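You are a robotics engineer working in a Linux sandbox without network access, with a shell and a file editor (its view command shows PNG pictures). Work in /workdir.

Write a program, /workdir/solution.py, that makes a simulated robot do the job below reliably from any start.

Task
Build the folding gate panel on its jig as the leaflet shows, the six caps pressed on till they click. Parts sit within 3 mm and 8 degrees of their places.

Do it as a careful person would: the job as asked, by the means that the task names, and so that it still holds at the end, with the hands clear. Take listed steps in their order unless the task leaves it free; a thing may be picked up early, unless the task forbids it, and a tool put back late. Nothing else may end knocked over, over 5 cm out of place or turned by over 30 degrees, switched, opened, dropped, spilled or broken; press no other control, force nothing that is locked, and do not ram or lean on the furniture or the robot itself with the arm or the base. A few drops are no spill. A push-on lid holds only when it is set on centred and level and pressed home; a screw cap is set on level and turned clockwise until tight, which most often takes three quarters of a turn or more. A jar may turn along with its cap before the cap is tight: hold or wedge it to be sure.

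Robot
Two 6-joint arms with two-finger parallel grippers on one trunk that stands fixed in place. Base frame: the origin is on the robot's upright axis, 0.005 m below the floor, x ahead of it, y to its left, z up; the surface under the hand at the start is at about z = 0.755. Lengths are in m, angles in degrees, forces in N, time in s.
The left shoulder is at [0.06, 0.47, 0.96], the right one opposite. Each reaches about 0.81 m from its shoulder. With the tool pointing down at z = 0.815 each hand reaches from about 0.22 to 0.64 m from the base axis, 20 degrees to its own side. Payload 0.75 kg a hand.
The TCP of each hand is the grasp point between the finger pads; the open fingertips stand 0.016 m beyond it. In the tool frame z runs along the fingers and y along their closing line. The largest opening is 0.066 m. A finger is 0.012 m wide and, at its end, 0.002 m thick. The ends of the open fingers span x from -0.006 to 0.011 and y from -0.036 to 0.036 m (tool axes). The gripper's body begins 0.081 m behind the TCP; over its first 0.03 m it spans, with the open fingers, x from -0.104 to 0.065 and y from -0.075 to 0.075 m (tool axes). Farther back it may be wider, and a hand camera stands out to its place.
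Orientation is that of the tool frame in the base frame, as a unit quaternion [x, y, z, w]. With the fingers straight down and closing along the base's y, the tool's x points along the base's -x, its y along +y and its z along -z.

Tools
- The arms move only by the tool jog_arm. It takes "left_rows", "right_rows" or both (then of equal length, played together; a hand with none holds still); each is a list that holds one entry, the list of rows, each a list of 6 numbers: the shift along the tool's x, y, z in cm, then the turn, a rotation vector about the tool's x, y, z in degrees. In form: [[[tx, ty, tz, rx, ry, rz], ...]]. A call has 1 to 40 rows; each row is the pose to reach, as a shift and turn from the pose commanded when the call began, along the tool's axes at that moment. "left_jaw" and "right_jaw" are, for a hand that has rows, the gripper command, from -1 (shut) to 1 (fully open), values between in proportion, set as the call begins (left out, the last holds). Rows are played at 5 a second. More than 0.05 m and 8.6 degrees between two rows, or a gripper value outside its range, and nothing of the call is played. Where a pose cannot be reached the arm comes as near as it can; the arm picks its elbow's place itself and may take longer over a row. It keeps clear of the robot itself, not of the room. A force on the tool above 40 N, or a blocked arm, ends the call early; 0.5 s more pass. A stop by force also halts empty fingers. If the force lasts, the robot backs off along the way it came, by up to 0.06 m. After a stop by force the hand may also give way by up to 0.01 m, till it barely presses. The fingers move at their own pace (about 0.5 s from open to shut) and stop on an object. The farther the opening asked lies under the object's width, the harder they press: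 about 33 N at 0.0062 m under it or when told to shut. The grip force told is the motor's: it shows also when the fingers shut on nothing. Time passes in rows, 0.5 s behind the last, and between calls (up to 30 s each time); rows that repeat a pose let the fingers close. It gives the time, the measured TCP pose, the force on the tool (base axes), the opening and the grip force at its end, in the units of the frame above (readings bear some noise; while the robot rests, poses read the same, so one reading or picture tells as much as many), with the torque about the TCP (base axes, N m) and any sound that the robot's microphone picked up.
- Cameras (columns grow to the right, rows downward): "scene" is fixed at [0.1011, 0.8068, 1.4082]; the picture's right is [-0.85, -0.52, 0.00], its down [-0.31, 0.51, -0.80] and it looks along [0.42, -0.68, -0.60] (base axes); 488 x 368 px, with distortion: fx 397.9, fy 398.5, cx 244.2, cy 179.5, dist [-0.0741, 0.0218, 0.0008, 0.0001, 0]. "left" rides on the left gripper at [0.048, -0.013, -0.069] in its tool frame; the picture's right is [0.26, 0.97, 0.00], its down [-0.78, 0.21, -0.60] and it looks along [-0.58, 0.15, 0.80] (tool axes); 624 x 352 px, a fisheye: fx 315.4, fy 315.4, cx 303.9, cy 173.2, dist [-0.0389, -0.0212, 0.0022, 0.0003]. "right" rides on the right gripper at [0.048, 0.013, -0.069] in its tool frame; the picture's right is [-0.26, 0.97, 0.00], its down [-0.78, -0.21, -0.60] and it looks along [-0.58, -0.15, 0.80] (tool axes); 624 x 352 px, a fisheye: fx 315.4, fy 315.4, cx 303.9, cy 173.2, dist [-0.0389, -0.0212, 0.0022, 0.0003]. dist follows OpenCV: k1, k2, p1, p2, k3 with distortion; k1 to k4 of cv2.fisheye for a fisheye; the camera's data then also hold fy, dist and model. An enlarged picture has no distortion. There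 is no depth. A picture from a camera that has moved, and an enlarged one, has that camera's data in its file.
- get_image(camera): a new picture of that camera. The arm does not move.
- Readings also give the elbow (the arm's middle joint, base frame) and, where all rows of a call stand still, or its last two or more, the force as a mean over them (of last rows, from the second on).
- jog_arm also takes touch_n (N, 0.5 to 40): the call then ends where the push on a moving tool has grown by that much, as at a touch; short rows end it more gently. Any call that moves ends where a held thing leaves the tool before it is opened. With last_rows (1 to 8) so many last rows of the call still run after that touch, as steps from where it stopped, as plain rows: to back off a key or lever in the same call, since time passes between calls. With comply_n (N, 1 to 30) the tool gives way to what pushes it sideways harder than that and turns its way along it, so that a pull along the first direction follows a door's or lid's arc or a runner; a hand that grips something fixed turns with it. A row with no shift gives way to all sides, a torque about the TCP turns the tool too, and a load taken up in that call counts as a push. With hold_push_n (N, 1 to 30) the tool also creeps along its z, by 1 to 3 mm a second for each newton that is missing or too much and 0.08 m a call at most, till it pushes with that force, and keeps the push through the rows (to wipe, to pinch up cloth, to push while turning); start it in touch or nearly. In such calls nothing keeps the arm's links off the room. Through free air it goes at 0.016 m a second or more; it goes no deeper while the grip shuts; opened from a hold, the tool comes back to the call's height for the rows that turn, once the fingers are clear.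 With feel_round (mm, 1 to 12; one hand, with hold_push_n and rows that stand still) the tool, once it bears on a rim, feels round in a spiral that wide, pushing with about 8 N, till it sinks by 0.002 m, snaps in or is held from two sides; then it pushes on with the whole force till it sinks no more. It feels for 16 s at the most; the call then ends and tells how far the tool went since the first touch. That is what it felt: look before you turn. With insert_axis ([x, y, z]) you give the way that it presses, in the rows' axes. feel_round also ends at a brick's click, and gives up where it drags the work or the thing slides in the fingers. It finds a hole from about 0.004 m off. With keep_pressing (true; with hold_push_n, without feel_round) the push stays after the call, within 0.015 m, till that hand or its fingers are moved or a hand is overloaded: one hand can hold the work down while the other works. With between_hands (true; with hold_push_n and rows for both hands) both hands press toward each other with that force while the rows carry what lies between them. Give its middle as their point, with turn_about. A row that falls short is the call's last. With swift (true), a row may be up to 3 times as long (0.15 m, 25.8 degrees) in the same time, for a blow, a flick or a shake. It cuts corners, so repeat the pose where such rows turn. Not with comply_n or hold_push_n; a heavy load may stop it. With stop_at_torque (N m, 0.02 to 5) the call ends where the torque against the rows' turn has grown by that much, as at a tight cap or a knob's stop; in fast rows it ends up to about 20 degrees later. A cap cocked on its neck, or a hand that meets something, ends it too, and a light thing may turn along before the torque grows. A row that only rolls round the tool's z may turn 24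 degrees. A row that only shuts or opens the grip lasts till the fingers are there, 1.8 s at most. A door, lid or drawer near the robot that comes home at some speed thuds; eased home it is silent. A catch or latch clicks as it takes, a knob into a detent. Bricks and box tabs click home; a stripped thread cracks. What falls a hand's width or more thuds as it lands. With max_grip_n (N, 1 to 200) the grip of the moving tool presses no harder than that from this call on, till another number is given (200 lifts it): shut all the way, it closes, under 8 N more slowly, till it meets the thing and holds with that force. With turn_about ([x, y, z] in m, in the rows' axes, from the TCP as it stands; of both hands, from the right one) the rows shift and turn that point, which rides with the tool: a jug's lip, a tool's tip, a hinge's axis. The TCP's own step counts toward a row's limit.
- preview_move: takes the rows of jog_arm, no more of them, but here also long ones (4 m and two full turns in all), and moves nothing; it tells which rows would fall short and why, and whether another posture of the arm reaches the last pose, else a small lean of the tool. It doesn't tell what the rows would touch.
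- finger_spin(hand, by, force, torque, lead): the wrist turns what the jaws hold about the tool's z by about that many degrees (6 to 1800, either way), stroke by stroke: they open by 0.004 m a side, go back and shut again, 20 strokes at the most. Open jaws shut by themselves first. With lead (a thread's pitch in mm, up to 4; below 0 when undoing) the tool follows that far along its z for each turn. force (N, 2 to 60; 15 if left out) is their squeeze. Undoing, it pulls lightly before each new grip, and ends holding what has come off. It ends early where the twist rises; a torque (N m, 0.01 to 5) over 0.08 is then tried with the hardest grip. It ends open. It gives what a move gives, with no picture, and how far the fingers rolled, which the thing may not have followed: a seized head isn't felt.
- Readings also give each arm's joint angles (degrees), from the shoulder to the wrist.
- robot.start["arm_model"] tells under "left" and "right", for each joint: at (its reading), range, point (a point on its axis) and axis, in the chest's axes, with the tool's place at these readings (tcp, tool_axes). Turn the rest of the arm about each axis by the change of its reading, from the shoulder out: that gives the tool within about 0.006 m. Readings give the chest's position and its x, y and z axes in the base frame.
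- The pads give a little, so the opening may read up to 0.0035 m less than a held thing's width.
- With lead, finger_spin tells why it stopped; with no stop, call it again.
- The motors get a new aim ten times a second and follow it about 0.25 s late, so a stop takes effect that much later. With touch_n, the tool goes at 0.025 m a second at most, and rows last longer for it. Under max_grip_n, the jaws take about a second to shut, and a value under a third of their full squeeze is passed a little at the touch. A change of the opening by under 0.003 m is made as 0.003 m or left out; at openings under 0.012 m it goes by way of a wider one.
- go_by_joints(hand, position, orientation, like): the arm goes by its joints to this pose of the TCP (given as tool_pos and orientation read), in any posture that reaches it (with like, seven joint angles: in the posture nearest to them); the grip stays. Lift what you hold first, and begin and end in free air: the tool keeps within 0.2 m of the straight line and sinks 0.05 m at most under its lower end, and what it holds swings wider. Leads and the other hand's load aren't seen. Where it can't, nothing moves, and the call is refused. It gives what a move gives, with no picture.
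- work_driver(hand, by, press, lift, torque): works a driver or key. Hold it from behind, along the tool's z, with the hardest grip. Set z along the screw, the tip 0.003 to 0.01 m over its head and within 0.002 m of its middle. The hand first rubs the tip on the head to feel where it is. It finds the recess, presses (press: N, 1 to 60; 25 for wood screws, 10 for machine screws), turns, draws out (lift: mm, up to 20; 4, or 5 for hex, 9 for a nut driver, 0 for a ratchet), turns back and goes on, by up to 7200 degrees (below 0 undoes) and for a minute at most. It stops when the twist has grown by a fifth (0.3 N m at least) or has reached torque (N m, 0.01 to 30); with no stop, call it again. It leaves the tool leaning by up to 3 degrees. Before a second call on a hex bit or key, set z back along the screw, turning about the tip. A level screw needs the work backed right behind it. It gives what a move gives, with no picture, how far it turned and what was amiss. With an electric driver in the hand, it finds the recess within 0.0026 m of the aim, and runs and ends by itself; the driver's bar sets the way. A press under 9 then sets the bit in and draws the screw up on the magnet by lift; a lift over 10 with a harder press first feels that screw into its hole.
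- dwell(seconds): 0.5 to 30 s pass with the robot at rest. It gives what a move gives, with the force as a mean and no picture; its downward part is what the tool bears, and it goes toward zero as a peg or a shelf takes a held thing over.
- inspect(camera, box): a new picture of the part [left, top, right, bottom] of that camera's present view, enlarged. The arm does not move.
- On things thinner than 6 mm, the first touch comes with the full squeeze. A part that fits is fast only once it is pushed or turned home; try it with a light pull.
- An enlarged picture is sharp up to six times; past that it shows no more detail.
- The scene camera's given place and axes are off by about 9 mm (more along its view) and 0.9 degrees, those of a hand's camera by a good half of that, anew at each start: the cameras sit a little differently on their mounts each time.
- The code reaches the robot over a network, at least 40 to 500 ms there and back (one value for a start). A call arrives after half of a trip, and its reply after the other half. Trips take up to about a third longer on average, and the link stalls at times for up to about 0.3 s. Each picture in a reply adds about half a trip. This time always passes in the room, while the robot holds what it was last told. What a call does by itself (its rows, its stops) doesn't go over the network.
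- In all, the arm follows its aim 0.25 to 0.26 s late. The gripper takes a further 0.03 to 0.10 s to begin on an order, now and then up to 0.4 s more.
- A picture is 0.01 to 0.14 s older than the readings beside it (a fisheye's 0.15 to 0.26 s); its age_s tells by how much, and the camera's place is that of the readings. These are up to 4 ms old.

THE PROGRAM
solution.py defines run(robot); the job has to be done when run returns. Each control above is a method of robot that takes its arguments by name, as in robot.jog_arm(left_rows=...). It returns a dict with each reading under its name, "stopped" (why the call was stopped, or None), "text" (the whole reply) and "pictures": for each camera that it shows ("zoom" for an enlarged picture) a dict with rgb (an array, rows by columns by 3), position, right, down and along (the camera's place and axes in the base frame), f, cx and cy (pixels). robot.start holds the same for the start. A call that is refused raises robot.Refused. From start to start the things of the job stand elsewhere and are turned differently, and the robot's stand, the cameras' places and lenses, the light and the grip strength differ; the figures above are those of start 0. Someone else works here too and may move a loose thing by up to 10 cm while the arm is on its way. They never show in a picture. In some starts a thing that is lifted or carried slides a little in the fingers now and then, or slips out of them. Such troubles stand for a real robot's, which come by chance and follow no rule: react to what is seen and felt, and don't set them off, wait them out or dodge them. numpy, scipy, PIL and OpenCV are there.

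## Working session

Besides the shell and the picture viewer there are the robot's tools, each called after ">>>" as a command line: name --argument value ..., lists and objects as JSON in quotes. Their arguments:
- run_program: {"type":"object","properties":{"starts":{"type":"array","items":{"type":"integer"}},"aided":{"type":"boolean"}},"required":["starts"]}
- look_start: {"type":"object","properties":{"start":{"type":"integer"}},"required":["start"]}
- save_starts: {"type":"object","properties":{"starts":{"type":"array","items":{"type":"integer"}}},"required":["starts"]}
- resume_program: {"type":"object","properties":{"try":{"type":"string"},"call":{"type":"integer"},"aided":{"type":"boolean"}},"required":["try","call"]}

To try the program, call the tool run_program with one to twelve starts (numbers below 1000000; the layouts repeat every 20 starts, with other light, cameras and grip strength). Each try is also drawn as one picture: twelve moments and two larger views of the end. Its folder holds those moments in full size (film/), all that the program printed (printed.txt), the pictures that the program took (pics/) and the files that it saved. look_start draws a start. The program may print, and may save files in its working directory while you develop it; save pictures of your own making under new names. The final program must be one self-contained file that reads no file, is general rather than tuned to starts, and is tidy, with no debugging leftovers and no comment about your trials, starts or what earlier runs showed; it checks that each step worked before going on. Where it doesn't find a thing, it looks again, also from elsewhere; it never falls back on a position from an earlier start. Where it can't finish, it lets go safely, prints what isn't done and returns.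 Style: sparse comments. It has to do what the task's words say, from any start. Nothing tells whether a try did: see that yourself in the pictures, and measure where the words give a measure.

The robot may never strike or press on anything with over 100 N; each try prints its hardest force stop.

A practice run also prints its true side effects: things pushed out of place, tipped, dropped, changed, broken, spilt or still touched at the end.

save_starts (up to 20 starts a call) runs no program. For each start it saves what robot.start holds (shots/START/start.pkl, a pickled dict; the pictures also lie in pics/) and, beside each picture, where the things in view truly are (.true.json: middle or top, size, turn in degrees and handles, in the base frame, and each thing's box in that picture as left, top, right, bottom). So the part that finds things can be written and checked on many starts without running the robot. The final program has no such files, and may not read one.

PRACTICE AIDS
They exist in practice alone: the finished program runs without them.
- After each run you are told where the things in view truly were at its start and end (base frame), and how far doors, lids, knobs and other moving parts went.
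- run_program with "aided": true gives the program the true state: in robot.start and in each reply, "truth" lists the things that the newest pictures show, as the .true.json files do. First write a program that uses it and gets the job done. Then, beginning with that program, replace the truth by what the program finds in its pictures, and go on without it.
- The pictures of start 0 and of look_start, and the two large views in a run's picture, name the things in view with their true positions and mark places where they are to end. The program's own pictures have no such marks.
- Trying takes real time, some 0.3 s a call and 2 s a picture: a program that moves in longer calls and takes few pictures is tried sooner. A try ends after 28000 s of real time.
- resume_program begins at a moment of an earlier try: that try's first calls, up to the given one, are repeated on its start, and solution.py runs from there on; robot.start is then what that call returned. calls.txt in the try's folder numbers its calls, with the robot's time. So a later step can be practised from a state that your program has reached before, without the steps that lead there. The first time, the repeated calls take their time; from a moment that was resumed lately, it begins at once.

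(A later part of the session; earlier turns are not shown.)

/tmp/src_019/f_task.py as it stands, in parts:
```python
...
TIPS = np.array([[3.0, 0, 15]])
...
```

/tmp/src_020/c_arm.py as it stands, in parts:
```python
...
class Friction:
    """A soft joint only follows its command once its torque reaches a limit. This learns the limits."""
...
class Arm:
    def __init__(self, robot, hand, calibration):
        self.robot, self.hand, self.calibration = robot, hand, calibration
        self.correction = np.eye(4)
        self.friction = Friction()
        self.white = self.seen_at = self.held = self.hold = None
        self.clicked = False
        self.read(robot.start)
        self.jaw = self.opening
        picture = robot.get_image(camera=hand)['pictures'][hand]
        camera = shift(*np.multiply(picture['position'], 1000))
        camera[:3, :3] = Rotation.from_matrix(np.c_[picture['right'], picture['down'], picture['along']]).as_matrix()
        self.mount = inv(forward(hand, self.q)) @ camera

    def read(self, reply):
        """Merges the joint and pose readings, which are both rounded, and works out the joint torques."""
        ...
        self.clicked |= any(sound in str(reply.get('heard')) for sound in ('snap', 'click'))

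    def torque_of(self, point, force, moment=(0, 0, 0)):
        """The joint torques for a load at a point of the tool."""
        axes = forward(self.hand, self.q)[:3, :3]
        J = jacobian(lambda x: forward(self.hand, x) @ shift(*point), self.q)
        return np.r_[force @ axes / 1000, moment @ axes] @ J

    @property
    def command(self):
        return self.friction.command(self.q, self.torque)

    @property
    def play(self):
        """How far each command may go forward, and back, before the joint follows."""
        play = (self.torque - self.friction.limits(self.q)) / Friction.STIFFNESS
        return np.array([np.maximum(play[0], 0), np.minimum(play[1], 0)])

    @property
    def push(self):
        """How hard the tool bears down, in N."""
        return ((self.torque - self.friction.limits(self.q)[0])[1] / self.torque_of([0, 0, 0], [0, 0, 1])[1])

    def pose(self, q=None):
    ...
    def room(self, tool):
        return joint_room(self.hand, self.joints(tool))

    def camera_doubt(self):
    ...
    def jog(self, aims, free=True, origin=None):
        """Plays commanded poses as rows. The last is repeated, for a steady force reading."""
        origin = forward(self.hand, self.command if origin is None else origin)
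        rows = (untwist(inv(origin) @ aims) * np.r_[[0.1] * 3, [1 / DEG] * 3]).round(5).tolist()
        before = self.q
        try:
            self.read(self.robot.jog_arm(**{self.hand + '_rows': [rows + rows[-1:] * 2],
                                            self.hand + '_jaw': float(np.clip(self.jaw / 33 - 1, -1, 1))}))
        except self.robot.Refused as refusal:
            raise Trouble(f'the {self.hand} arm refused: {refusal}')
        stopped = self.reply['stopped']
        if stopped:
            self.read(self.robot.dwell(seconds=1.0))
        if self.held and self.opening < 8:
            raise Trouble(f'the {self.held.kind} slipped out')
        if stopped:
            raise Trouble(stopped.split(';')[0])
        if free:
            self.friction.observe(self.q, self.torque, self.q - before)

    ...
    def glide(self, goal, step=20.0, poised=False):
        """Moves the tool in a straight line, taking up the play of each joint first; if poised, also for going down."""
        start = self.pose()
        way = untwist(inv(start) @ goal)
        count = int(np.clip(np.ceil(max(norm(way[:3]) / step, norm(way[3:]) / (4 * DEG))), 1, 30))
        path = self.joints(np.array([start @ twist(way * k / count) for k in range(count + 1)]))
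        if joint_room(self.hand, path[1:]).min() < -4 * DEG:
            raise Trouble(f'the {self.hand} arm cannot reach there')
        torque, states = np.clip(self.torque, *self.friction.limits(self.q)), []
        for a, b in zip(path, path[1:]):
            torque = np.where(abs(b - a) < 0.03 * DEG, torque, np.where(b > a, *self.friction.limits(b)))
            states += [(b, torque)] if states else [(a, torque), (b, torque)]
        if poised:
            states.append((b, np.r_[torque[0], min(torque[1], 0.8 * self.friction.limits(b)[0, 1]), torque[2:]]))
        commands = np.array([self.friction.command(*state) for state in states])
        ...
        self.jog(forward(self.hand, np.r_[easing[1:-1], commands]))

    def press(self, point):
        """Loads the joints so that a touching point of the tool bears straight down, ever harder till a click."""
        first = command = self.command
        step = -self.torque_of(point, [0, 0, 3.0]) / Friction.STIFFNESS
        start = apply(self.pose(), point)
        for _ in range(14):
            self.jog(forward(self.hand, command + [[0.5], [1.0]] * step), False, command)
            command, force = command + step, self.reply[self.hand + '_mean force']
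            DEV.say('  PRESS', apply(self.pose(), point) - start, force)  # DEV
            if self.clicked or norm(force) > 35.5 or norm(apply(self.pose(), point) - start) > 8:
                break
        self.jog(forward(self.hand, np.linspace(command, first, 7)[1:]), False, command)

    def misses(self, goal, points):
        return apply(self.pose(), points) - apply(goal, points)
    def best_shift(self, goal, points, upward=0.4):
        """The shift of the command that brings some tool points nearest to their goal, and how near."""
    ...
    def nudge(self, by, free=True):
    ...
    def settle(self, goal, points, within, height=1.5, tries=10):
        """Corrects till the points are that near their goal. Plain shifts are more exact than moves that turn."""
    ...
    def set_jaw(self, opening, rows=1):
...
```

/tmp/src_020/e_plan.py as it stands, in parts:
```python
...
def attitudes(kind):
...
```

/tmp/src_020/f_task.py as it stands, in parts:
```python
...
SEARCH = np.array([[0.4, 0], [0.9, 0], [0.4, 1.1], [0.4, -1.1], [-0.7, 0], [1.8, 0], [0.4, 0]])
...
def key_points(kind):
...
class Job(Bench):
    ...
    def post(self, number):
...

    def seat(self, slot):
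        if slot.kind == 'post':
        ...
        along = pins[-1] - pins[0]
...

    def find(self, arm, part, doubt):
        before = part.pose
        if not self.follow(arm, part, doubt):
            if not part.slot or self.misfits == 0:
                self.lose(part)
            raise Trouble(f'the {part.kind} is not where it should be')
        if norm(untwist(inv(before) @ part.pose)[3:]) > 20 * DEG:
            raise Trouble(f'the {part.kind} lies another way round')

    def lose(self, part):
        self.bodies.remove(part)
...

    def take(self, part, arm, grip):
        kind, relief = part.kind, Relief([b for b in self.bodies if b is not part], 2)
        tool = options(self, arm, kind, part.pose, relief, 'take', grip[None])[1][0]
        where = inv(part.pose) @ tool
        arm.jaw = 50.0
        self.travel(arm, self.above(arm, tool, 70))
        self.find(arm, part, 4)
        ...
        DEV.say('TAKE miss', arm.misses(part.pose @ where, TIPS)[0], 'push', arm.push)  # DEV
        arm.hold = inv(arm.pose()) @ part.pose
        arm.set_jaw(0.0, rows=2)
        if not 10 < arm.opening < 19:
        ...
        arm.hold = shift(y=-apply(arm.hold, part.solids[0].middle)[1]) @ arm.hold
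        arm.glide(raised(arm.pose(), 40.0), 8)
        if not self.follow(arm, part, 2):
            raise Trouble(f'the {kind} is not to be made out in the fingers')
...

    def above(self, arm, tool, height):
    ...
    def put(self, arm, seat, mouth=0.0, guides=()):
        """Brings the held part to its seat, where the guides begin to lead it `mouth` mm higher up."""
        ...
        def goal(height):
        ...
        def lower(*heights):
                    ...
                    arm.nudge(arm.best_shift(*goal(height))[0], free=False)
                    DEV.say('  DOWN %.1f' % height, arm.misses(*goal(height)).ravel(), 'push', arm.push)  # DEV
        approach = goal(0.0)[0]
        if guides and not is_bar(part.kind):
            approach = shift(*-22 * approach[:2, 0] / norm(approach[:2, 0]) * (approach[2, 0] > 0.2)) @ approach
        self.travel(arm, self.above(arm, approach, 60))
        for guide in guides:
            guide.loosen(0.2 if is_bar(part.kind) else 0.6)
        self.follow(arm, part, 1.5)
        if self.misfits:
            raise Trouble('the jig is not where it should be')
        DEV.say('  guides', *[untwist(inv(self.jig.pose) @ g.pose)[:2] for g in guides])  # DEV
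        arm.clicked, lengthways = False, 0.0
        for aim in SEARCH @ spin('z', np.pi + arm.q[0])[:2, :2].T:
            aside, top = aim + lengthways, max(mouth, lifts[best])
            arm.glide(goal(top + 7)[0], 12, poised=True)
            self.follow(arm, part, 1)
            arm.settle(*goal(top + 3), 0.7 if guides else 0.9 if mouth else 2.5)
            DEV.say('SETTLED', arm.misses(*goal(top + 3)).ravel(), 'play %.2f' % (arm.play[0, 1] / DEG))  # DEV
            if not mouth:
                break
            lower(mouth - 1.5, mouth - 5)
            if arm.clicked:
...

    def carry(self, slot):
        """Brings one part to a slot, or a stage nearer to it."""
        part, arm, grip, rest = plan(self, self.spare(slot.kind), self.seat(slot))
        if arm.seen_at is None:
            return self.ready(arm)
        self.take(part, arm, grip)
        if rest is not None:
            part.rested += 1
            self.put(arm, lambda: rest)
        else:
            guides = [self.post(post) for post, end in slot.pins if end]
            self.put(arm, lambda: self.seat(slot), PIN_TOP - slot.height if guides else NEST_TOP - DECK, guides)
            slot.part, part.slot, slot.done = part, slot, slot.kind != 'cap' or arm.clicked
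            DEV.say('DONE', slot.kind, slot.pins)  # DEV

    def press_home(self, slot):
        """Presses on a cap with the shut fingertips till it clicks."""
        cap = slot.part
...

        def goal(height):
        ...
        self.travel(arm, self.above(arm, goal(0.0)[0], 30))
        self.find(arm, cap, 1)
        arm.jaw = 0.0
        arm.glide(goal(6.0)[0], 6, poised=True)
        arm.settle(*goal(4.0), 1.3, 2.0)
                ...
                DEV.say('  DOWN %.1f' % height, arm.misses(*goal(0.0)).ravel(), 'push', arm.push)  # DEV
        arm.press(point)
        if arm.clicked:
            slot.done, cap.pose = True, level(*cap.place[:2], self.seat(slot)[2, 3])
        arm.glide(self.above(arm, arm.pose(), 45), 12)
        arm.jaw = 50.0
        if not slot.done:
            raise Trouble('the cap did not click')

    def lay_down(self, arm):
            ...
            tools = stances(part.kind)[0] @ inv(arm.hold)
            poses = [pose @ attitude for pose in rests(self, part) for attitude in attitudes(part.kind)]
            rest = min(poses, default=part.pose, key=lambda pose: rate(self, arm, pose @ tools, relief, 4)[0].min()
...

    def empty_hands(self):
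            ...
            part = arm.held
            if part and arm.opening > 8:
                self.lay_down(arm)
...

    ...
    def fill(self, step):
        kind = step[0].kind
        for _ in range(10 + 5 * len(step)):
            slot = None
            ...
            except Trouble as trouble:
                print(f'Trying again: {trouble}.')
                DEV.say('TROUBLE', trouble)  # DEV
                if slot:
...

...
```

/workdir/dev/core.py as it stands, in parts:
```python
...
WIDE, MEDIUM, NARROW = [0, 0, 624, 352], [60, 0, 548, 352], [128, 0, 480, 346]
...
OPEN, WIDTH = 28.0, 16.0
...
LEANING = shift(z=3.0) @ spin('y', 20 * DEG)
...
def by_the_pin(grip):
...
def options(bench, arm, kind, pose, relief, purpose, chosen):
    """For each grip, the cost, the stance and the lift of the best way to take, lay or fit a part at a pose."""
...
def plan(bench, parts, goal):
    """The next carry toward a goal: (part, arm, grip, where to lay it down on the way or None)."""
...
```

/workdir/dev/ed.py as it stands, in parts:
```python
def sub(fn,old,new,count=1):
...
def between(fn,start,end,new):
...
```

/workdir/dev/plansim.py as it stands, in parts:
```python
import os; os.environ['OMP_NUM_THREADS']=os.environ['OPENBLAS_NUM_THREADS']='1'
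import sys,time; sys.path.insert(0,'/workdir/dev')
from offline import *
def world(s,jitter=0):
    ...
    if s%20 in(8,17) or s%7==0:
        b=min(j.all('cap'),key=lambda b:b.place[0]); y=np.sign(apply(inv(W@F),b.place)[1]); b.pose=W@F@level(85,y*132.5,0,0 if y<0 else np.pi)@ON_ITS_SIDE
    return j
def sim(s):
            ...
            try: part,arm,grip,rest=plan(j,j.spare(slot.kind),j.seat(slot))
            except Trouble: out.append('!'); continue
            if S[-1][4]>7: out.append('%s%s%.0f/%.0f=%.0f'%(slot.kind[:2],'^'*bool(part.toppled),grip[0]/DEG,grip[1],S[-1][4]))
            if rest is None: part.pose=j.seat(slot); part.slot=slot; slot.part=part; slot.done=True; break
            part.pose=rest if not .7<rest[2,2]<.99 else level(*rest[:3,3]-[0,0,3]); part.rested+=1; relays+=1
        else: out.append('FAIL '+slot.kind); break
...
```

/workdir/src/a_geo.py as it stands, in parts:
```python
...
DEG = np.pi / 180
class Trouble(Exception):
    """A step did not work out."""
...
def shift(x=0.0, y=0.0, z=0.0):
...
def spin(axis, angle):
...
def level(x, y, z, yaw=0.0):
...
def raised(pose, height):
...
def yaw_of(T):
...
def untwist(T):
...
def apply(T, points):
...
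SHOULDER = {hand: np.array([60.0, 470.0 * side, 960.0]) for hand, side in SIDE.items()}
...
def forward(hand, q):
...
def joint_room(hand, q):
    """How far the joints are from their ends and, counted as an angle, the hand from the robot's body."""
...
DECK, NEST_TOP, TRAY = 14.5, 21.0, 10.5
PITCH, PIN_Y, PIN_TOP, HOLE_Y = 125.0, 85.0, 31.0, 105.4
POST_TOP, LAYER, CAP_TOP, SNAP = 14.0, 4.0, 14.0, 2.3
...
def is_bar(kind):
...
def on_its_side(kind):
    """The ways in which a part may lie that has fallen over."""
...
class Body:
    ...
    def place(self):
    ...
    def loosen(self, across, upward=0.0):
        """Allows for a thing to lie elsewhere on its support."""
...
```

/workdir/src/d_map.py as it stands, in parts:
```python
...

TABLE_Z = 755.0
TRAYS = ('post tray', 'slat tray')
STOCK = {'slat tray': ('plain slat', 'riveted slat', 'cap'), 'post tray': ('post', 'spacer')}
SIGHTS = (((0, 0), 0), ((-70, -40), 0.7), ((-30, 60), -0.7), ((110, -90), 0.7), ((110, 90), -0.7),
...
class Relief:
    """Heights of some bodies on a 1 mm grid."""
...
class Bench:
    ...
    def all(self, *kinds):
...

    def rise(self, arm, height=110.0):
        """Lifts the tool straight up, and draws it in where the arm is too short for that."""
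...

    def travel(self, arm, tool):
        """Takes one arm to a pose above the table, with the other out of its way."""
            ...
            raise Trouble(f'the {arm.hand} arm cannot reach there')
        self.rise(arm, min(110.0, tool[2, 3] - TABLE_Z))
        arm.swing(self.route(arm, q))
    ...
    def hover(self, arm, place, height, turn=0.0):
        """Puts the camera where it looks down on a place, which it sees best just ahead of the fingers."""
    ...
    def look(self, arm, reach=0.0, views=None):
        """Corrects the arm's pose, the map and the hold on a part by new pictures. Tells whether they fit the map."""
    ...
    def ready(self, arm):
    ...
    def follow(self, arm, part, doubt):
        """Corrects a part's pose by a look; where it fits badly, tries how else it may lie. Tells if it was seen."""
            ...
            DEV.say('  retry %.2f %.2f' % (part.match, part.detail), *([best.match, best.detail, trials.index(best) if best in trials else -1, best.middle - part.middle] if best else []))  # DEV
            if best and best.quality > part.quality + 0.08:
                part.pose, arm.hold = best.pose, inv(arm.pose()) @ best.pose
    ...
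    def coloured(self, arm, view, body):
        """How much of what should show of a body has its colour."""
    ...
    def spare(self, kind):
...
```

```bash
cd /workdir && cat > /tmp/e.py <<'E'
import sys; sys.path.insert(0,'/workdir/dev')
from ed import *
sub('d_map.py',"best.quality > part.quality + 0.08:","best.quality > part.quality + (0.08 if part.rides else 0.05):")
sub('c_arm.py',"if self.held and self.opening < 8:","if self.held and not self.holding:")
sub('c_arm.py',"        self.clicked = False\n        self.read(robot.start)","        self.clicked, self.width = False, 0.0\n        self.read(robot.start)")
sub('c_arm.py',"    @property\n    def command(self):\n","    @property\n    def holding(self):\n        return self.held and self.opening > self.width / 2\n\n    @property\n    def command(self):\n")
between('c_arm.py',"        first = command = self.command\n        step","        self.jog(forward(self.hand, np.linspace(command, first",
'''        first = command = self.command
        start, force = apply(self.pose(), point), np.zeros(3)
        for _ in range(20):
            load = np.r_[-0.3 * force[:2], min(3.0, 0.6 * (40 - norm(force)))]
            step = -self.torque_of(point, load) / Friction.STIFFNESS
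            self.jog(forward(self.hand, command + [[0.5], [1.0]] * step), False, command)
            command, force = command + step, np.array(self.reply[self.hand + '_mean force'])
            moved = apply(self.pose(), point) - start
            DEV.say('  PRESS', moved, force)  # DEV
            if self.clicked or norm(force) > 37.5 or norm(moved[:2]) > 4.5 or moved[2] < -7:
                break
''')
between('f_task.py',"    def find(self","    def lose(self",
'''    def find(self, arm, part, doubt):
        before = part.pose
        if not self.follow(arm, part, doubt):
            self.lose(part)
            raise Trouble(f'the {part.kind} is not where it should be')
        if norm(untwist(inv(before) @ part.pose)[3:]) > 20 * DEG:
            raise Trouble(f'the {part.kind} lies another way round')

''')
between('f_task.py',"    def take(self","        arm.jaw = 50.0\n        self.travel(arm, self.above(arm, tool, 70))",
'''    def take(self, part, arm, grip):
        kind, relief = part.kind, Relief([b for b in self.bodies if b is not part], 2)
        _, (stance,), (lift,) = options(self, arm, kind, part.pose, relief, 'take', grip[None])
        tool = raised(part.pose @ stance @ grip, lift)
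        where = inv(part.pose) @ tool
''')
between('f_task.py',"        arm.hold = inv(arm.pose()) @ part.pose\n        arm.set_jaw","        arm.glide(raised(arm.pose(), 40.0), 8)",
'''        hold = inv(arm.pose()) @ part.pose @ stance
        arm.set_jaw(0.0, rows=2)
        if not (1.5 < arm.opening < 8 if by_the_pin(grip) else 10 < arm.opening < 19):
            self.lose(part)
            raise Trouble(f'the fingers missed the {kind}')
        arm.held, arm.width, part.rides = part, arm.opening, True
        arm.hold = shift(y=-apply(hold @ grip, TIPS[0])[1]) @ hold
        part.moves += 1
''')
sub('f_task.py',"        arm.glide(raised(arm.pose(), 40.0), 8)\n","        self.rise(arm, 40.0, 8)\n")
between('d_map.py',"    def rise(self","    def travel(self",
'''    def rise(self, arm, lift=None, step=20.0):
        """Lifts the tool straight up, by default clear of all parts, and draws it in where the arm is too short."""
        tool = arm.pose()
        lift = CLEAR - tool[2, 3] if lift is None else lift
        inward = (SHOULDER[arm.hand] - tool[:3, 3])[:2]
        if lift > 15:
            goals = shift(*(np.arange(0, 80, 4)[:, None] * inward / norm(inward)).T, lift) @ tool
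            arm.glide(goals[np.minimum(arm.room(goals), -3 * DEG).argmax()], step)

''')
sub('d_map.py',"self.rise(arm, min(110.0, tool[2, 3] - TABLE_Z))","self.rise(arm, min(CLEAR, tool[2, 3]) - arm.pose()[2, 3])")
sub('d_map.py',"TABLE_Z = 755.0\n","TABLE_Z = 755.0\nCLEAR = TABLE_Z + 110\n")
sub('c_arm.py',"        if joint_room(self.hand, path[1:]).min() < -4 * DEG:","        room = joint_room(self.hand, path)\n        if room[1:].min() < min(-4 * DEG, max(room[0], -20 * DEG) - 2 * DEG):")
between('f_task.py',"        if self.misfits:\n            raise Trouble('the jig","    def carry(self",
'''        if self.jig.astray:
            raise Trouble('the jig is not where it should be')
        DEV.say('  guides', *[untwist(inv(self.jig.pose) @ g.pose)[:2] for g in guides])  # DEV
        arm.clicked = False
        for aside in SEARCH @ spin('z', np.pi + arm.q[0])[:2, :2].T:
            top = max(mouth, lifts[best])
            arm.glide(goal(top + 7)[0], 12, poised=True)
            self.follow(arm, part, 1)
            arm.settle(*goal(top + 3), 0.7 if guides else 0.9 if mouth else 2.5)
            DEV.say('SETTLED', arm.misses(*goal(top + 3)).ravel(), 'play %.2f' % (arm.play[0, 1] / DEG))  # DEV
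            if not mouth:
                break
            lower(mouth - 1.5, mouth - 5)
            if arm.clicked or entered() or not guides and any(slide_in() and entered() for _ in range(3)):
                break
            arm.glide(raised(arm.pose(), 6.0), 6)
        else:
            raise Trouble(f'the {part.kind} does not go on')
        lowest = lifts[best] + SNAP * (part.kind == 'cap' and mouth > 0)
        lower(*np.arange(lowest - 0.5, max(mouth - 7, lowest), 6)[::-1])
        self.let_go(arm)

    def lay(self, arm, pose):
        """Lays the held part down, to be taken again."""
        part = arm.held
        self.put(arm, lambda: pose)
        part.pose = pose @ inv(LEANING) if 0.7 < pose[2, 2] < 0.99 else pose
        self.find(arm, part, 2)

    def in_place(self, arm, part, pose, guides=()):
        """Whether a look shows a part at its seat. If not, the part is left where it seemed to be."""
        part.pose = pose
        part.loosen(*((1.5, 3) if is_bar(part.kind) else (0.7, 0)))
        for guide in guides:
            guide.loosen(0.4)
        views = arm.views(WIDE, NARROW)
        seen = self.look(arm, 4, views) and max(part.match, self.coloured(arm, views[1], part)) > 0.55
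        off = apply(inv(pose) @ part.pose, key_points(part.kind)) - key_points(part.kind)
        DEV.say('PUT %.2f %.2f/%.0f col %.2f' % (part.match, part.detail, part.edges, self.coloured(arm, views[1], part)), off.ravel())  # DEV
        if not seen or abs(off[:, :2]).max() > 3.5 or off[:, 2].max() > (7 if guides else 4):
            return False
        part.pose = level(*part.place[:2], pose[2, 3], yaw_of(part.pose))
        return True

    def confirm(self, arm, part, pose, guides):
        """Makes sure, if need be from elsewhere, that a part sits where it should."""
        for turn in (None, 0.0, 0.8):
            if turn is not None:
                self.hover(arm, pose()[:3, 3], 200, turn)
            if self.in_place(arm, part, pose(), guides):
                return
        if part.slot or part.match < 0.5:
            self.lose(part)
        raise Trouble(f'the {part.kind} does not lie as it should')

    def let_go(self, arm):
        if arm.held:
            arm.held.pose, arm.held.rides = arm.pose() @ arm.hold, False
        arm.held = None
        arm.set_jaw(OPEN, rows=2)
        self.rise(arm, 45.0, 8)
        arm.set_jaw(50.0)

''')
sub('f_task.py',"""                    DEV.say('  DOWN %.1f' % height, arm.misses(*goal(height)).ravel(), 'push', arm.push)  # DEV
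        approach""","""                    DEV.say('  DOWN %.1f' % height, arm.misses(*goal(height)).ravel(), 'push', arm.push)  # DEV

        def entered():
            self.follow(arm, part, 1)
            DEV.say('SEEN', arm.misses(*goal(mouth)).ravel())  # DEV
            return arm.misses(*goal(mouth))[:, 2].max() < -2.3

        def slide_in():
            \"\"\"Slides a post whose one end is in its nest toward that end.\"\"\"
            nonlocal aside
            misses = arm.misses(*goal(0.0))
            low, high = np.argsort(misses[:, 2])
            if misses[high, 2] - misses[low, 2] < 2:
                return False
            toward = (low - high) * part.pose[:2, 1]
            aside = toward * np.clip((misses[low, :2] + aside) @ toward + 2.5, 1.0, 4.5)
            tool, ends = goal(0.5)
            arm.nudge(arm.best_shift(tool, np.array([ends[high], ends.mean(0)]))[0], free=False)
            DEV.say('  SLIDE', aside, arm.misses(*goal(0.5)).ravel(), 'push', arm.push)  # DEV
            return True
        approach""")
between('f_task.py',"    def carry(self","    def press_home",
'''    def carry(self, slot):
        """Brings one part to a slot, or a stage nearer to it. One that lies in the way there comes first."""
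        spares, seat = self.spare(slot.kind), self.seat(slot)
        part, arm, grip, rest = plan(self, [p for p in spares if norm(p.place - seat[:3, 3]) < 25] or spares, seat)
        if arm.seen_at is None:
            return self.ready(arm)
        self.take(part, arm, grip)
        if rest is not None:
            return self.lay(arm, rest)
        guides = self.guides(slot)
        self.put(arm, lambda: self.seat(slot), PIN_TOP - slot.height if guides else NEST_TOP - DECK, guides)
        home = slot.kind != 'cap' or arm.clicked
        self.confirm(arm, part, lambda: raised(self.seat(slot), 0.0 if home else SNAP), guides)
        slot.part, part.slot, slot.done = part, slot, home
        DEV.say('DONE', slot.kind, slot.pins)  # DEV

''')
sub('f_task.py',"    def seat(self, slot):","    def guides(self, slot):\n        return [self.post(post) for post, end in slot.pins if end]\n\n    def seat(self, slot):")
sub('f_task.py',"""        self.find(arm, cap, 1)
        arm.jaw = 0.0
""","""        if not self.in_place(arm, cap, raised(self.seat(slot), SNAP), self.guides(slot)):
            return self.confirm(arm, cap, lambda: raised(self.seat(slot), SNAP), self.guides(slot))
        arm.jaw = 0.0
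""")
sub('f_task.py',"""        arm.press(point)
        if arm.clicked:
            slot.done, cap.pose = True, level(*cap.place[:2], self.seat(slot)[2, 3])
        arm.glide(self.above(arm, arm.pose(), 45), 12)
""","""        try:
            arm.press(point)
        finally:
            if arm.clicked:
                slot.done, cap.pose = True, level(*cap.place[:2], self.seat(slot)[2, 3])
        self.rise(arm, 45.0, 12)
""")
sub('f_task.py',"for attitude in attitudes(part.kind)]","for attitude in (np.eye(4), *on_its_side(part.kind))]")
sub('f_task.py',"            self.put(arm, lambda: rest)\n        finally:\n            if arm.held and arm.opening > 8:","            self.lay(arm, rest)\n        finally:\n            if arm.holding:")
sub('f_task.py',"if part and arm.opening > 8:","if arm.holding:")
sub('f_task.py',"""        kind = step[0].kind
""","""        kind, last = step[0].kind, None
""")
sub('f_task.py',"""                print(f'Trying again: {trouble}.')
""","""                if str(trouble) != last:
                    print(f'Trying again: {trouble}.')
                last = str(trouble)
""")
E
python /tmp/e.py && python dev/build.py && sed -i "s/b.pose=W@F@level(85,y\*132.5,0,0 if y<0 else np.pi)@ON_ITS_SIDE/b.pose=W@F@level(85,y*133.5,0,y*np.pi\/2)@on_its_side('cap')[0]/; s/part.rested+=1/part.moves+=1/; s/else level(\*rest\[:3,3\]-\[0,0,3\])/else rest@inv(LEANING)/" dev/plansim.py && python - <<'E'
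p='/workdir/dev/plansim.py'; s=open(p).read()
s=s.replace("""if S[-1][4]>7: out.append('%s%s%.0f/%.0f=%.0f'%(slot.kind[:2],'^'*bool(part.toppled),grip[0]/DEG,grip[1],S[-1][4]))""","""if S[-1][4]>11: out.append('%s%s%s/%s=%.0f'%(slot.kind[:2],'^'*bool(part.toppled),*S[-1][3].split()[1:4:2],S[-1][4]))""")
s=s.replace("except Trouble: out.append('!'); continue","except Trouble: out+=['!']*(out[-1:]!=['!']); continue")
s=s.replace("    return j\n","    if s%5==2:\n        b=j.all('post')[s%3%len(j.all('post'))]; b.pose=b.pose@on_its_side('post')[s%2]\n    return j\n")
open(p,'w').write(s)
E
timeout 570 python dev/plansim.py 0 "[0,1,2,3,6,15,17,24,29,30,32,36,48,5010,5012,7]"
```

```text
0 r6 23s 
1 r1 18s po-45/-85pin=16
2 r6 37s po^70/-85pin=17
3 r6 37s 
6 r6 35s 
15 r3 12s 
17 r6 34s po^70/-85pin=17 ca^110/2=15
24 r2 30s po45/85pin=12
29 r2 20s ! FAIL post
30 r6 37s 
32 r3 24s po^70/-85pin=17
36 r1 8s po45/85pin=11 ! FAIL post
48 r6 40s ca^70/2=12
5010 r1 19s 
5012 r2 7s po^-45/85pin=17
7 r5 35s po^70/-85pin=17 ca^70/2=12
```

```bash
cd /workdir && python dev/build.py dev && cp -r src /tmp/src_021
```

```text
(no output)
```

>>> run_program --starts '[20,21,22,24,28,35,37,11]' --aided true

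```text
start 20: the program ran to its end; ended at 2851 s after 2000 calls; force stops 0; side effects: none; picture: runs/024_start20/film.png
truly, at the start (base frame, m): gate jig middle [0.495, 0.057, 0.766], turned 5.0 degrees; gate post middle [0.518, 0.382, 0.782], turned -62.0 degrees; gate post middle [0.495, 0.425, 0.782], turned -62.0 degrees; gate post middle [0.472, 0.467, 0.782], turned -62.0 degrees; riveted slat middle [0.558, -0.192, 0.782], turned -82.0 degrees; plain slat middle [0.553, -0.152, 0.779], turned -82.0 degrees; riveted slat middle [0.569, -0.273, 0.782], turned -82.0 degrees; plain slat middle [0.564, -0.233, 0.779], turned -82.0 degrees; brass spacer middle [0.467, 0.287, 0.778], turned -62.0 degrees; brass spacer middle [0.52, 0.315, 0.778], turned -62.0 degrees; brass spacer middle [0.573, 0.344, 0.778], turned -62.0 degrees; brass spacer middle [0.626, 0.372, 0.778], turned -62.0 degrees; press cap middle [0.463, -0.354, 0.774], turned 174.0 degrees; press cap middle [0.514, -0.337, 0.774], turned 8.0 degrees; press cap middle [0.548, -0.319, 0.774], turned 51.0 degrees; press cap middle [0.587, -0.315, 0.774], turned -26.0 degrees
truly, at the end (base frame, m): gate jig middle [0.496, 0.057, 0.766], turned 5.0 degrees; gate post middle [0.372, 0.046, 0.785], turned 5.0 degrees; gate post middle [0.497, 0.057, 0.785], turned 5.0 degrees; gate post middle [0.621, 0.069, 0.785], turned 5.0 degrees; riveted slat middle [0.559, 0.063, 0.789], turned -31.0 degrees; plain slat middle [0.558, 0.063, 0.79], turned -139.0 degrees; riveted slat middle [0.434, 0.051, 0.789], turned -31.0 degrees; plain slat middle [0.434, 0.051, 0.79], turned -138.0 degrees; brass spacer middle [0.629, -0.016, 0.786], turned -38.0 degrees; brass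 spacer middle [0.364, 0.13, 0.786], turned -112.0 degrees; brass spacer middle [0.613, 0.153, 0.79], turned -109.0 degrees; press cap middle [0.673, 0.193, 0.763], turned 160.0 degrees; press cap middle [0.489, 0.142, 0.799], turned 47.0 degrees; press cap middle [0.756, 0.043, 0.763], turned 62.0 degrees; press cap middle [0.38, -0.039, 0.799], turned -4.0 degrees; press cap middle [0.364, 0.13, 0.799], turned 38.0 degrees
Trying again: the cap did not click.
Trying again: the cap does not lie as it should.
Trying again: the right arm cannot reach there.
Trying again: the cap does not go on.
Trying again: the cap lies another way round.
Trying again: the cap does not go on.
Trying again: the right arm cannot reach there.
Trying again: the cap does not go on.
Trying again: the cap did not click.
Trying again: the cap does not lie as it should.
Trying again: no arm can bring a cap to its place.
Giving up: a cap could not be fitted.
Not fitted: 1 x cap
real 6822 s cpu 160 s

start 21: the program ran to its end; ended at 1111 s after 762 calls; force stops 0; side effects: none; picture: runs/024_start21/film.png
truly, at the start (base frame, m): gate jig middle [0.451, -0.649, 0.77], turned -146.0 degrees; gate post middle [0.732, -0.482, 0.786], turned -133.0 degrees; gate post middle [0.764, -0.447, 0.786], turned -133.0 degrees; gate post middle [0.797, -0.411, 0.786], turned -133.0 degrees; riveted slat middle [0.293, -0.852, 0.785], turned -137.0 degrees; plain slat middle [0.323, -0.824, 0.782], turned -137.0 degrees; riveted slat middle [0.232, -0.908, 0.785], turned -137.0 degrees; plain slat middle [0.262, -0.88, 0.782], turned -137.0 degrees; brass spacer middle [0.625, -0.465, 0.781], turned -133.0 degrees; brass spacer middle [0.669, -0.506, 0.781], turned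 -133.0 degrees; brass spacer middle [0.713, -0.546, 0.781], turned -133.0 degrees; brass spacer middle [0.757, -0.587, 0.781], turned -133.0 degrees; press cap middle [0.137, -0.809, 0.766], turned -103.0 degrees; press cap middle [0.109, -0.827, 0.766], turned -49.0 degrees; press cap middle [0.195, -0.918, 0.777], turned -177.0 degrees; press cap middle [0.206, -0.961, 0.777], turned -47.0 degrees
truly, at the end (base frame, m): gate jig middle [0.451, -0.649, 0.77], turned -146.0 degrees; gate post middle [0.554, -0.58, 0.789], turned -146.0 degrees; gate post middle [0.45, -0.649, 0.789], turned -146.0 degrees; gate post middle [0.346, -0.718, 0.789], turned -146.0 degrees; riveted slat middle [0.399, -0.684, 0.792], turned -3.0 degrees; plain slat middle [0.398, -0.684, 0.793], turned -110.0 degrees; riveted slat middle [0.502, -0.614, 0.792], turned -3.0 degrees; plain slat middle [0.502, -0.615, 0.793], turned 70.0 degrees; brass spacer middle [0.298, -0.648, 0.789], turned 148.0 degrees; press cap middle [0.497, -0.72, 0.802], turned -5.0 degrees; press cap middle [0.507, -0.509, 0.802], turned -69.0 degrees; press cap middle [0.601, -0.65, 0.802], turned -89.0 degrees; press cap middle [0.393, -0.789, 0.802], turned 2.0 degrees; press cap middle [0.299, -0.648, 0.802], turned 12.0 degrees; press cap middle [0.403, -0.578, 0.802], turned 26.0 degrees
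Trying again: the cap is not where it should be.
The panel is built and all six caps have clicked.
real 2044 s cpu 56 s

start 22: the program ran to its end; ended at 1165 s after 650 calls; force stops 0; side effects: none; picture: runs/024_start22/film.png
truly, at the start (base frame, m): gate jig middle [0.493, -0.083, 0.761], turned 168.0 degrees; gate post middle [0.536, 0.216, 0.777], turned -97.0 degrees; gate post middle [0.542, 0.263, 0.777], turned -97.0 degrees; gate post middle [0.548, 0.311, 0.777], turned -97.0 degrees; riveted slat middle [0.464, -0.348, 0.777], turned -105.0 degrees; plain slat middle [0.475, -0.309, 0.774], turned -105.0 degrees; riveted slat middle [0.442, -0.427, 0.777], turned -105.0 degrees; plain slat middle [0.453, -0.388, 0.774], turned -105.0 degrees; brass spacer middle [0.44, 0.167, 0.773], turned -97.0 degrees; brass spacer middle [0.499, 0.16, 0.773], turned -97.0 degrees; brass spacer middle [0.559, 0.152, 0.773], turned -97.0 degrees; brass spacer middle [0.618, 0.145, 0.773], turned -97.0 degrees; press cap middle [0.326, -0.453, 0.769], turned -15.0 degrees; press cap middle [0.367, -0.45, 0.769], turned -75.0 degrees; press cap middle [0.407, -0.475, 0.769], turned -15.0 degrees; press cap middle [0.448, -0.487, 0.769], turned -15.0 degrees
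truly, at the end (base frame, m): gate jig middle [0.493, -0.083, 0.761], turned 168.0 degrees; gate post middle [0.615, -0.11, 0.78], turned 168.0 degrees; gate post middle [0.493, -0.083, 0.78], turned 168.0 degrees; gate post middle [0.371, -0.055, 0.78], turned 167.0 degrees; riveted slat middle [0.431, -0.068, 0.784], turned 131.0 degrees; plain slat middle [0.432, -0.068, 0.785], turned -156.0 degrees; riveted slat middle [0.554, -0.096, 0.784], turned 131.0 degrees; plain slat middle [0.553, -0.096, 0.785], turned -156.0 degrees; brass spacer middle [0.596, -0.193, 0.781], turned -106.0 degrees; brass spacer middle [0.39, 0.028, 0.781], turned -117.0 degrees; brass spacer middle [0.511, -0.09, 0.767], turned -38.0 degrees; brass spacer middle [0.633, -0.027, 0.785], turned -141.0 degrees; press cap middle [0.326, -0.453, 0.769], turned -15.0 degrees; press cap middle [0.367, -0.45, 0.769], turned -75.0 degrees; press cap middle [0.407, -0.475, 0.769], turned -15.0 degrees; press cap middle [0.448, -0.487, 0.769], turned -15.0 degrees
Trying again: the post is not where it should be.
Trying again: the spacer slipped out.
Trying again: no arm can bring a spacer to its place.
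Giving up: a spacer could not be fitted.
Not fitted: 1 x spacer, 6 x cap
real 1552 s cpu 79 s

start 24: the program ran to its end; ended at 526 s after 284 calls; force stops 0; side effects: none; picture: runs/024_start24/film.png
truly, at the start (base frame, m): gate jig middle [0.449, -0.693, 0.77], turned 136.0 degrees; gate post middle [0.724, -0.542, 0.786], turned -162.0 degrees; gate post middle [0.77, -0.527, 0.786], turned -162.0 degrees; gate post middle [0.815, -0.512, 0.786], turned -162.0 degrees; riveted slat middle [0.268, -0.843, 0.786], turned -144.0 degrees; plain slat middle [0.301, -0.819, 0.783], turned -144.0 degrees; riveted slat middle [0.202, -0.891, 0.786], turned -144.0 degrees; plain slat middle [0.235, -0.867, 0.783], turned -144.0 degrees; brass spacer middle [0.639, -0.475, 0.782], turned -162.0 degrees; brass spacer middle [0.658, -0.532, 0.782], turned -162.0 degrees; brass spacer middle [0.676, -0.589, 0.782], turned -162.0 degrees; brass spacer middle [0.695, -0.646, 0.782], turned -162.0 degrees; press cap middle [0.091, -0.849, 0.778], turned 0.0 degrees; press cap middle [0.12, -0.873, 0.778], turned -54.0 degrees; press cap middle [0.129, -0.915, 0.778], turned -98.0 degrees; press cap middle [0.169, -0.941, 0.778], turned -54.0 degrees
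truly, at the end (base frame, m): gate jig middle [0.449, -0.693, 0.77], turned 136.0 degrees; gate post middle [0.538, -0.78, 0.789], turned -44.0 degrees; gate post middle [0.448, -0.693, 0.789], turned -44.0 degrees; gate post middle [0.366, -0.589, 0.786], turned -135.0 degrees; riveted slat middle [0.268, -0.843, 0.786], turned -144.0 degrees; plain slat middle [0.301, -0.819, 0.783], turned -144.0 degrees; riveted slat middle [0.202, -0.891, 0.786], turned -144.0 degrees; plain slat middle [0.235, -0.867, 0.783], turned -144.0 degrees; brass spacer middle [0.423, -0.546, 0.798], turned 167.0 degrees; brass spacer middle [0.677, -0.589, 0.782], turned -162.0 degrees; brass spacer middle [0.695, -0.646, 0.782], turned -162.0 degrees; press cap middle [0.091, -0.849, 0.778], turned 0.0 degrees; press cap middle [0.12, -0.873, 0.778], turned -54.0 degrees; press cap middle [0.129, -0.915, 0.778], turned -98.0 degrees; press cap middle [0.169, -0.941, 0.778], turned -54.0 degrees; press cap middle [0.182, -0.985, 0.778], turned 33.0 degrees
Trying again: the post is not where it should be.
Trying again: the spacer does not lie as it should.
Trying again: no arm can bring a spacer to its place.
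Giving up: a spacer could not be fitted.
Not fitted: 2 x riveted slat, 2 x plain slat, 3 x spacer, 6 x cap
real 640 s cpu 53 s

start 28: the program ran to its end; ended at 1324 s after 937 calls; force stops 0; side effects: none; picture: runs/024_start28/film.png
truly, at the start (base frame, m): gate jig middle [0.412, 0.003, 0.761], turned -87.0 degrees; gate post middle [0.34, 0.319, 0.777], turned -89.0 degrees; gate post middle [0.339, 0.367, 0.777], turned -89.0 degrees; gate post middle [0.339, 0.415, 0.777], turned -89.0 degrees; riveted slat middle [0.405, -0.247, 0.777], turned -87.0 degrees; plain slat middle [0.403, -0.206, 0.774], turned -87.0 degrees; riveted slat middle [0.409, -0.328, 0.777], turned -87.0 degrees; plain slat middle [0.407, -0.287, 0.774], turned -87.0 degrees; brass spacer middle [0.251, 0.257, 0.773], turned -89.0 degrees; brass spacer middle [0.311, 0.258, 0.773], turned -89.0 degrees; brass spacer middle [0.371, 0.259, 0.773], turned -89.0 degrees; brass spacer middle [0.431, 0.26, 0.773], turned -89.0 degrees; press cap middle [0.315, -0.364, 0.768], turned -164.0 degrees; press cap middle [0.349, -0.388, 0.768], turned 3.0 degrees; press cap middle [0.278, -0.401, 0.758], turned -89.0 degrees; press cap middle [0.426, -0.371, 0.768], turned -125.0 degrees
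truly, at the end (base frame, m): gate jig middle [0.412, 0.003, 0.761], turned -87.0 degrees; gate post middle [0.405, 0.128, 0.78], turned 93.0 degrees; gate post middle [0.413, 0.003, 0.78], turned 93.0 degrees; gate post middle [0.419, -0.122, 0.78], turned -87.0 degrees; riveted slat middle [0.416, -0.059, 0.784], turned 57.0 degrees; plain slat middle [0.415, -0.059, 0.785], turned 129.0 degrees; riveted slat middle [0.41, 0.066, 0.784], turned -123.0 degrees; plain slat middle [0.409, 0.066, 0.785], turned 129.0 degrees; brass spacer middle [0.504, -0.118, 0.785], turned -113.0 degrees; brass spacer middle [0.32, 0.123, 0.785], turned -68.0 degrees; brass spacer middle [0.334, -0.127, 0.781], turned -82.0 degrees; press cap middle [0.328, -0.001, 0.794], turned -173.0 degrees; press cap middle [0.49, 0.132, 0.794], turned 14.0 degrees; press cap middle [0.334, -0.126, 0.794], turned -167.0 degrees; press cap middle [0.497, 0.008, 0.794], turned -24.0 degrees; press cap middle [0.321, 0.124, 0.794], turned 144.0 degrees
Trying again: the cap lies another way round.
The panel is built and all six caps have clicked.
real 2105 s cpu 91 s

start 35: the program ran to its end; ended at 1139 s after 596 calls; force stops 0; side effects: none; picture: runs/024_start35/film.png
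truly, at the start (base frame, m): gate jig middle [0.516, -0.039, 0.752], turned 14.0 degrees; gate post middle [0.573, 0.286, 0.768], turned -77.0 degrees; gate post middle [0.562, 0.333, 0.768], turned -77.0 degrees; gate post middle [0.551, 0.38, 0.768], turned -77.0 degrees; riveted slat middle [0.527, -0.273, 0.768], turned -89.0 degrees; plain slat middle [0.526, -0.232, 0.765], turned -89.0 degrees; riveted slat middle [0.528, -0.355, 0.768], turned -89.0 degrees; plain slat middle [0.527, -0.314, 0.765], turned -89.0 degrees; brass spacer middle [0.499, 0.207, 0.764], turned -77.0 degrees; brass spacer middle [0.557, 0.221, 0.764], turned -77.0 degrees; brass spacer middle [0.616, 0.235, 0.764], turned -77.0 degrees; brass spacer middle [0.674, 0.248, 0.764], turned -77.0 degrees; press cap middle [0.389, -0.282, 0.749], turned 64.0 degrees; press cap middle [0.465, -0.388, 0.76], turned 4.0 degrees; press cap middle [0.5, -0.429, 0.76], turned 123.0 degrees; press cap middle [0.55, -0.41, 0.76], turned 1.0 degrees
truly, at the end (base frame, m): gate jig middle [0.516, -0.039, 0.752], turned 14.0 degrees; gate post middle [0.637, -0.007, 0.771], turned -166.0 degrees; gate post middle [0.516, -0.038, 0.771], turned -166.0 degrees; gate post middle [0.395, -0.07, 0.771], turned -166.0 degrees; riveted slat middle [0.576, -0.023, 0.775], turned -22.0 degrees; plain slat middle [0.576, -0.023, 0.776], turned -130.0 degrees; riveted slat middle [0.456, -0.054, 0.775], turned 158.0 degrees; plain slat middle [0.455, -0.054, 0.776], turned 50.0 degrees; brass spacer middle [0.439, 0.011, 0.758], turned -85.0 degrees; brass spacer middle [0.504, -0.086, 0.758], turned -83.0 degrees; brass spacer middle [0.374, 0.013, 0.772], turned -116.0 degrees; press cap middle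 [0.389, -0.282, 0.749], turned 64.0 degrees; press cap middle [0.465, -0.388, 0.76], turned 4.0 degrees; press cap middle [0.5, -0.429, 0.76], turned 123.0 degrees; press cap middle [0.55, -0.41, 0.76], turned 1.0 degrees; press cap middle [0.464, -0.425, 0.76], turned 7.0 degrees
Trying again: the post is not where it should be.
Trying again: the fingers missed the spacer.
Trying again: the right arm cannot reach there.
Trying again: the fingers missed the spacer.
Trying again: the plain slat slipped out.
Trying again: no arm can bring a spacer to its place.
Giving up: a spacer could not be fitted.
Not fitted: 2 x spacer, 6 x cap
real 1423 s cpu 51 s

start 37: the program ran to its end; ended at 1632 s after 1120 calls; force stops 0; side effects: none; picture: runs/024_start37/film.png
truly, at the start (base frame, m): gate jig middle [0.476, -0.079, 0.752], turned -93.0 degrees; gate post middle [0.483, 0.208, 0.768], turned -81.0 degrees; gate post middle [0.476, 0.255, 0.768], turned -81.0 degrees; gate post middle [0.469, 0.303, 0.768], turned -81.0 degrees; riveted slat middle [0.444, -0.327, 0.767], turned -93.0 degrees; plain slat middle [0.446, -0.286, 0.764], turned -93.0 degrees; riveted slat middle [0.44, -0.409, 0.767], turned -93.0 degrees; plain slat middle [0.442, -0.368, 0.764], turned -93.0 degrees; brass spacer middle [0.403, 0.135, 0.763], turned -81.0 degrees; brass spacer middle [0.463, 0.144, 0.763], turned -81.0 degrees; brass spacer middle [0.522, 0.153, 0.763], turned -81.0 degrees; brass spacer middle [0.581, 0.162, 0.763], turned -81.0 degrees; press cap middle [0.359, -0.437, 0.759], turned -16.0 degrees; press cap middle [0.387, -0.479, 0.759], turned 98.0 degrees; press cap middle [0.507, -0.489, 0.759], turned -162.0 degrees; press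 cap middle [0.304, -0.456, 0.749], turned 86.0 degrees
truly, at the end (base frame, m): gate jig middle [0.476, -0.079, 0.752], turned -93.0 degrees; gate post middle [0.471, -0.204, 0.771], turned 87.0 degrees; gate post middle [0.482, 0.046, 0.771], turned 87.0 degrees; gate post middle [0.476, -0.08, 0.771], turned -93.0 degrees; riveted slat middle [0.479, -0.016, 0.774], turned -129.0 degrees; plain slat middle [0.473, -0.142, 0.775], turned 123.0 degrees; riveted slat middle [0.473, -0.142, 0.774], turned 51.0 degrees; plain slat middle [0.482, -0.018, 0.782], turned 125.0 degrees; brass spacer middle [0.386, -0.2, 0.771], turned -34.0 degrees; brass spacer middle [0.555, -0.208, 0.775], turned -166.0 degrees; brass spacer middle [0.397, 0.05, 0.775], turned -110.0 degrees; press cap middle [0.561, -0.083, 0.784], turned -82.0 degrees; press cap middle [0.555, -0.208, 0.784], turned -112.0 degrees; press cap middle [0.304, -0.456, 0.749], turned 86.0 degrees; press cap middle [0.567, 0.042, 0.785], turned -36.0 degrees; press cap middle [0.386, -0.2, 0.784], turned 2.0 degrees
Trying again: the post slipped out.
Trying again: the fingers missed the spacer.
Trying again: the spacer is not where it should be.
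Trying again: the cap does not go on.
Trying again: the cap lies another way round.
Trying again: the cap is not where it should be.
Trying again: no arm can bring a cap to its place.
Giving up: a cap could not be fitted.
Not fitted: 1 x cap
real 2414 s cpu 116 s

start 11: the program ran to its end; ended at 1843 s after 1326 calls; force stops 1, the hardest at 40 N; side effects: none; picture: runs/024_start11/film.png
truly, at the start (base frame, m): gate jig middle [0.525, 0.083, 0.768], turned -78.0 degrees; gate post middle [0.447, 0.348, 0.784], turned -79.0 degrees; gate post middle [0.438, 0.395, 0.784], turned -79.0 degrees; gate post middle [0.429, 0.442, 0.784], turned -79.0 degrees; riveted slat middle [0.557, -0.165, 0.783], turned -78.0 degrees; plain slat middle [0.549, -0.125, 0.78], turned -78.0 degrees; riveted slat middle [0.575, -0.245, 0.783], turned -78.0 degrees; plain slat middle [0.566, -0.205, 0.78], turned -78.0 degrees; brass spacer middle [0.37, 0.272, 0.779], turned -79.0 degrees; brass spacer middle [0.429, 0.284, 0.779], turned -79.0 degrees; brass spacer middle [0.488, 0.295, 0.779], turned -79.0 degrees; brass spacer middle [0.547, 0.306, 0.779], turned -79.0 degrees; press cap middle [0.484, -0.322, 0.775], turned 12.0 degrees; press cap middle [0.525, -0.313, 0.775], turned 12.0 degrees; press cap middle [0.572, -0.324, 0.775], turned 61.0 degrees; press cap middle [0.616, -0.3, 0.775], turned -148.0 degrees
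truly, at the end (base frame, m): gate jig middle [0.523, 0.081, 0.768], turned -78.0 degrees; gate post middle [0.498, 0.203, 0.787], turned 102.0 degrees; gate post middle [0.523, 0.08, 0.787], turned 101.0 degrees; gate post middle [0.548, -0.042, 0.787], turned 101.0 degrees; riveted slat middle [0.51, 0.141, 0.79], turned -115.0 degrees; plain slat middle [0.51, 0.141, 0.791], turned -42.0 degrees; riveted slat middle [0.535, 0.019, 0.79], turned -115.0 degrees; plain slat middle [0.535, 0.019, 0.791], turned -42.0 degrees; brass spacer middle [0.581, 0.219, 0.787], turned -159.0 degrees; brass spacer middle [0.465, -0.058, 0.787], turned -72.0 degrees; brass spacer middle [0.631, -0.025, 0.791], turned -148.0 degrees; brass spacer middle [0.414, 0.186, 0.791], turned -100.0 degrees; press cap middle [0.581, 0.22, 0.8], turned 92.0 degrees; press cap middle [0.606, 0.097, 0.8], turned 31.0 degrees; press cap middle [0.465, -0.058, 0.8], turned 94.0 degrees; press cap middle [0.415, 0.186, 0.8], turned -106.0 degrees
Trying again: the right arm cannot reach there.
Trying again: the cap lies another way round.
Trying again: stopped in row 4 (right hand): the force on the tool passed its limit at 40 N (the readings are from after the stop).
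Trying again: the cap lies another way round.
Trying again: the cap is not where it should be.
The panel is built and all six caps have clicked.
real 3407 s cpu 133 s
```

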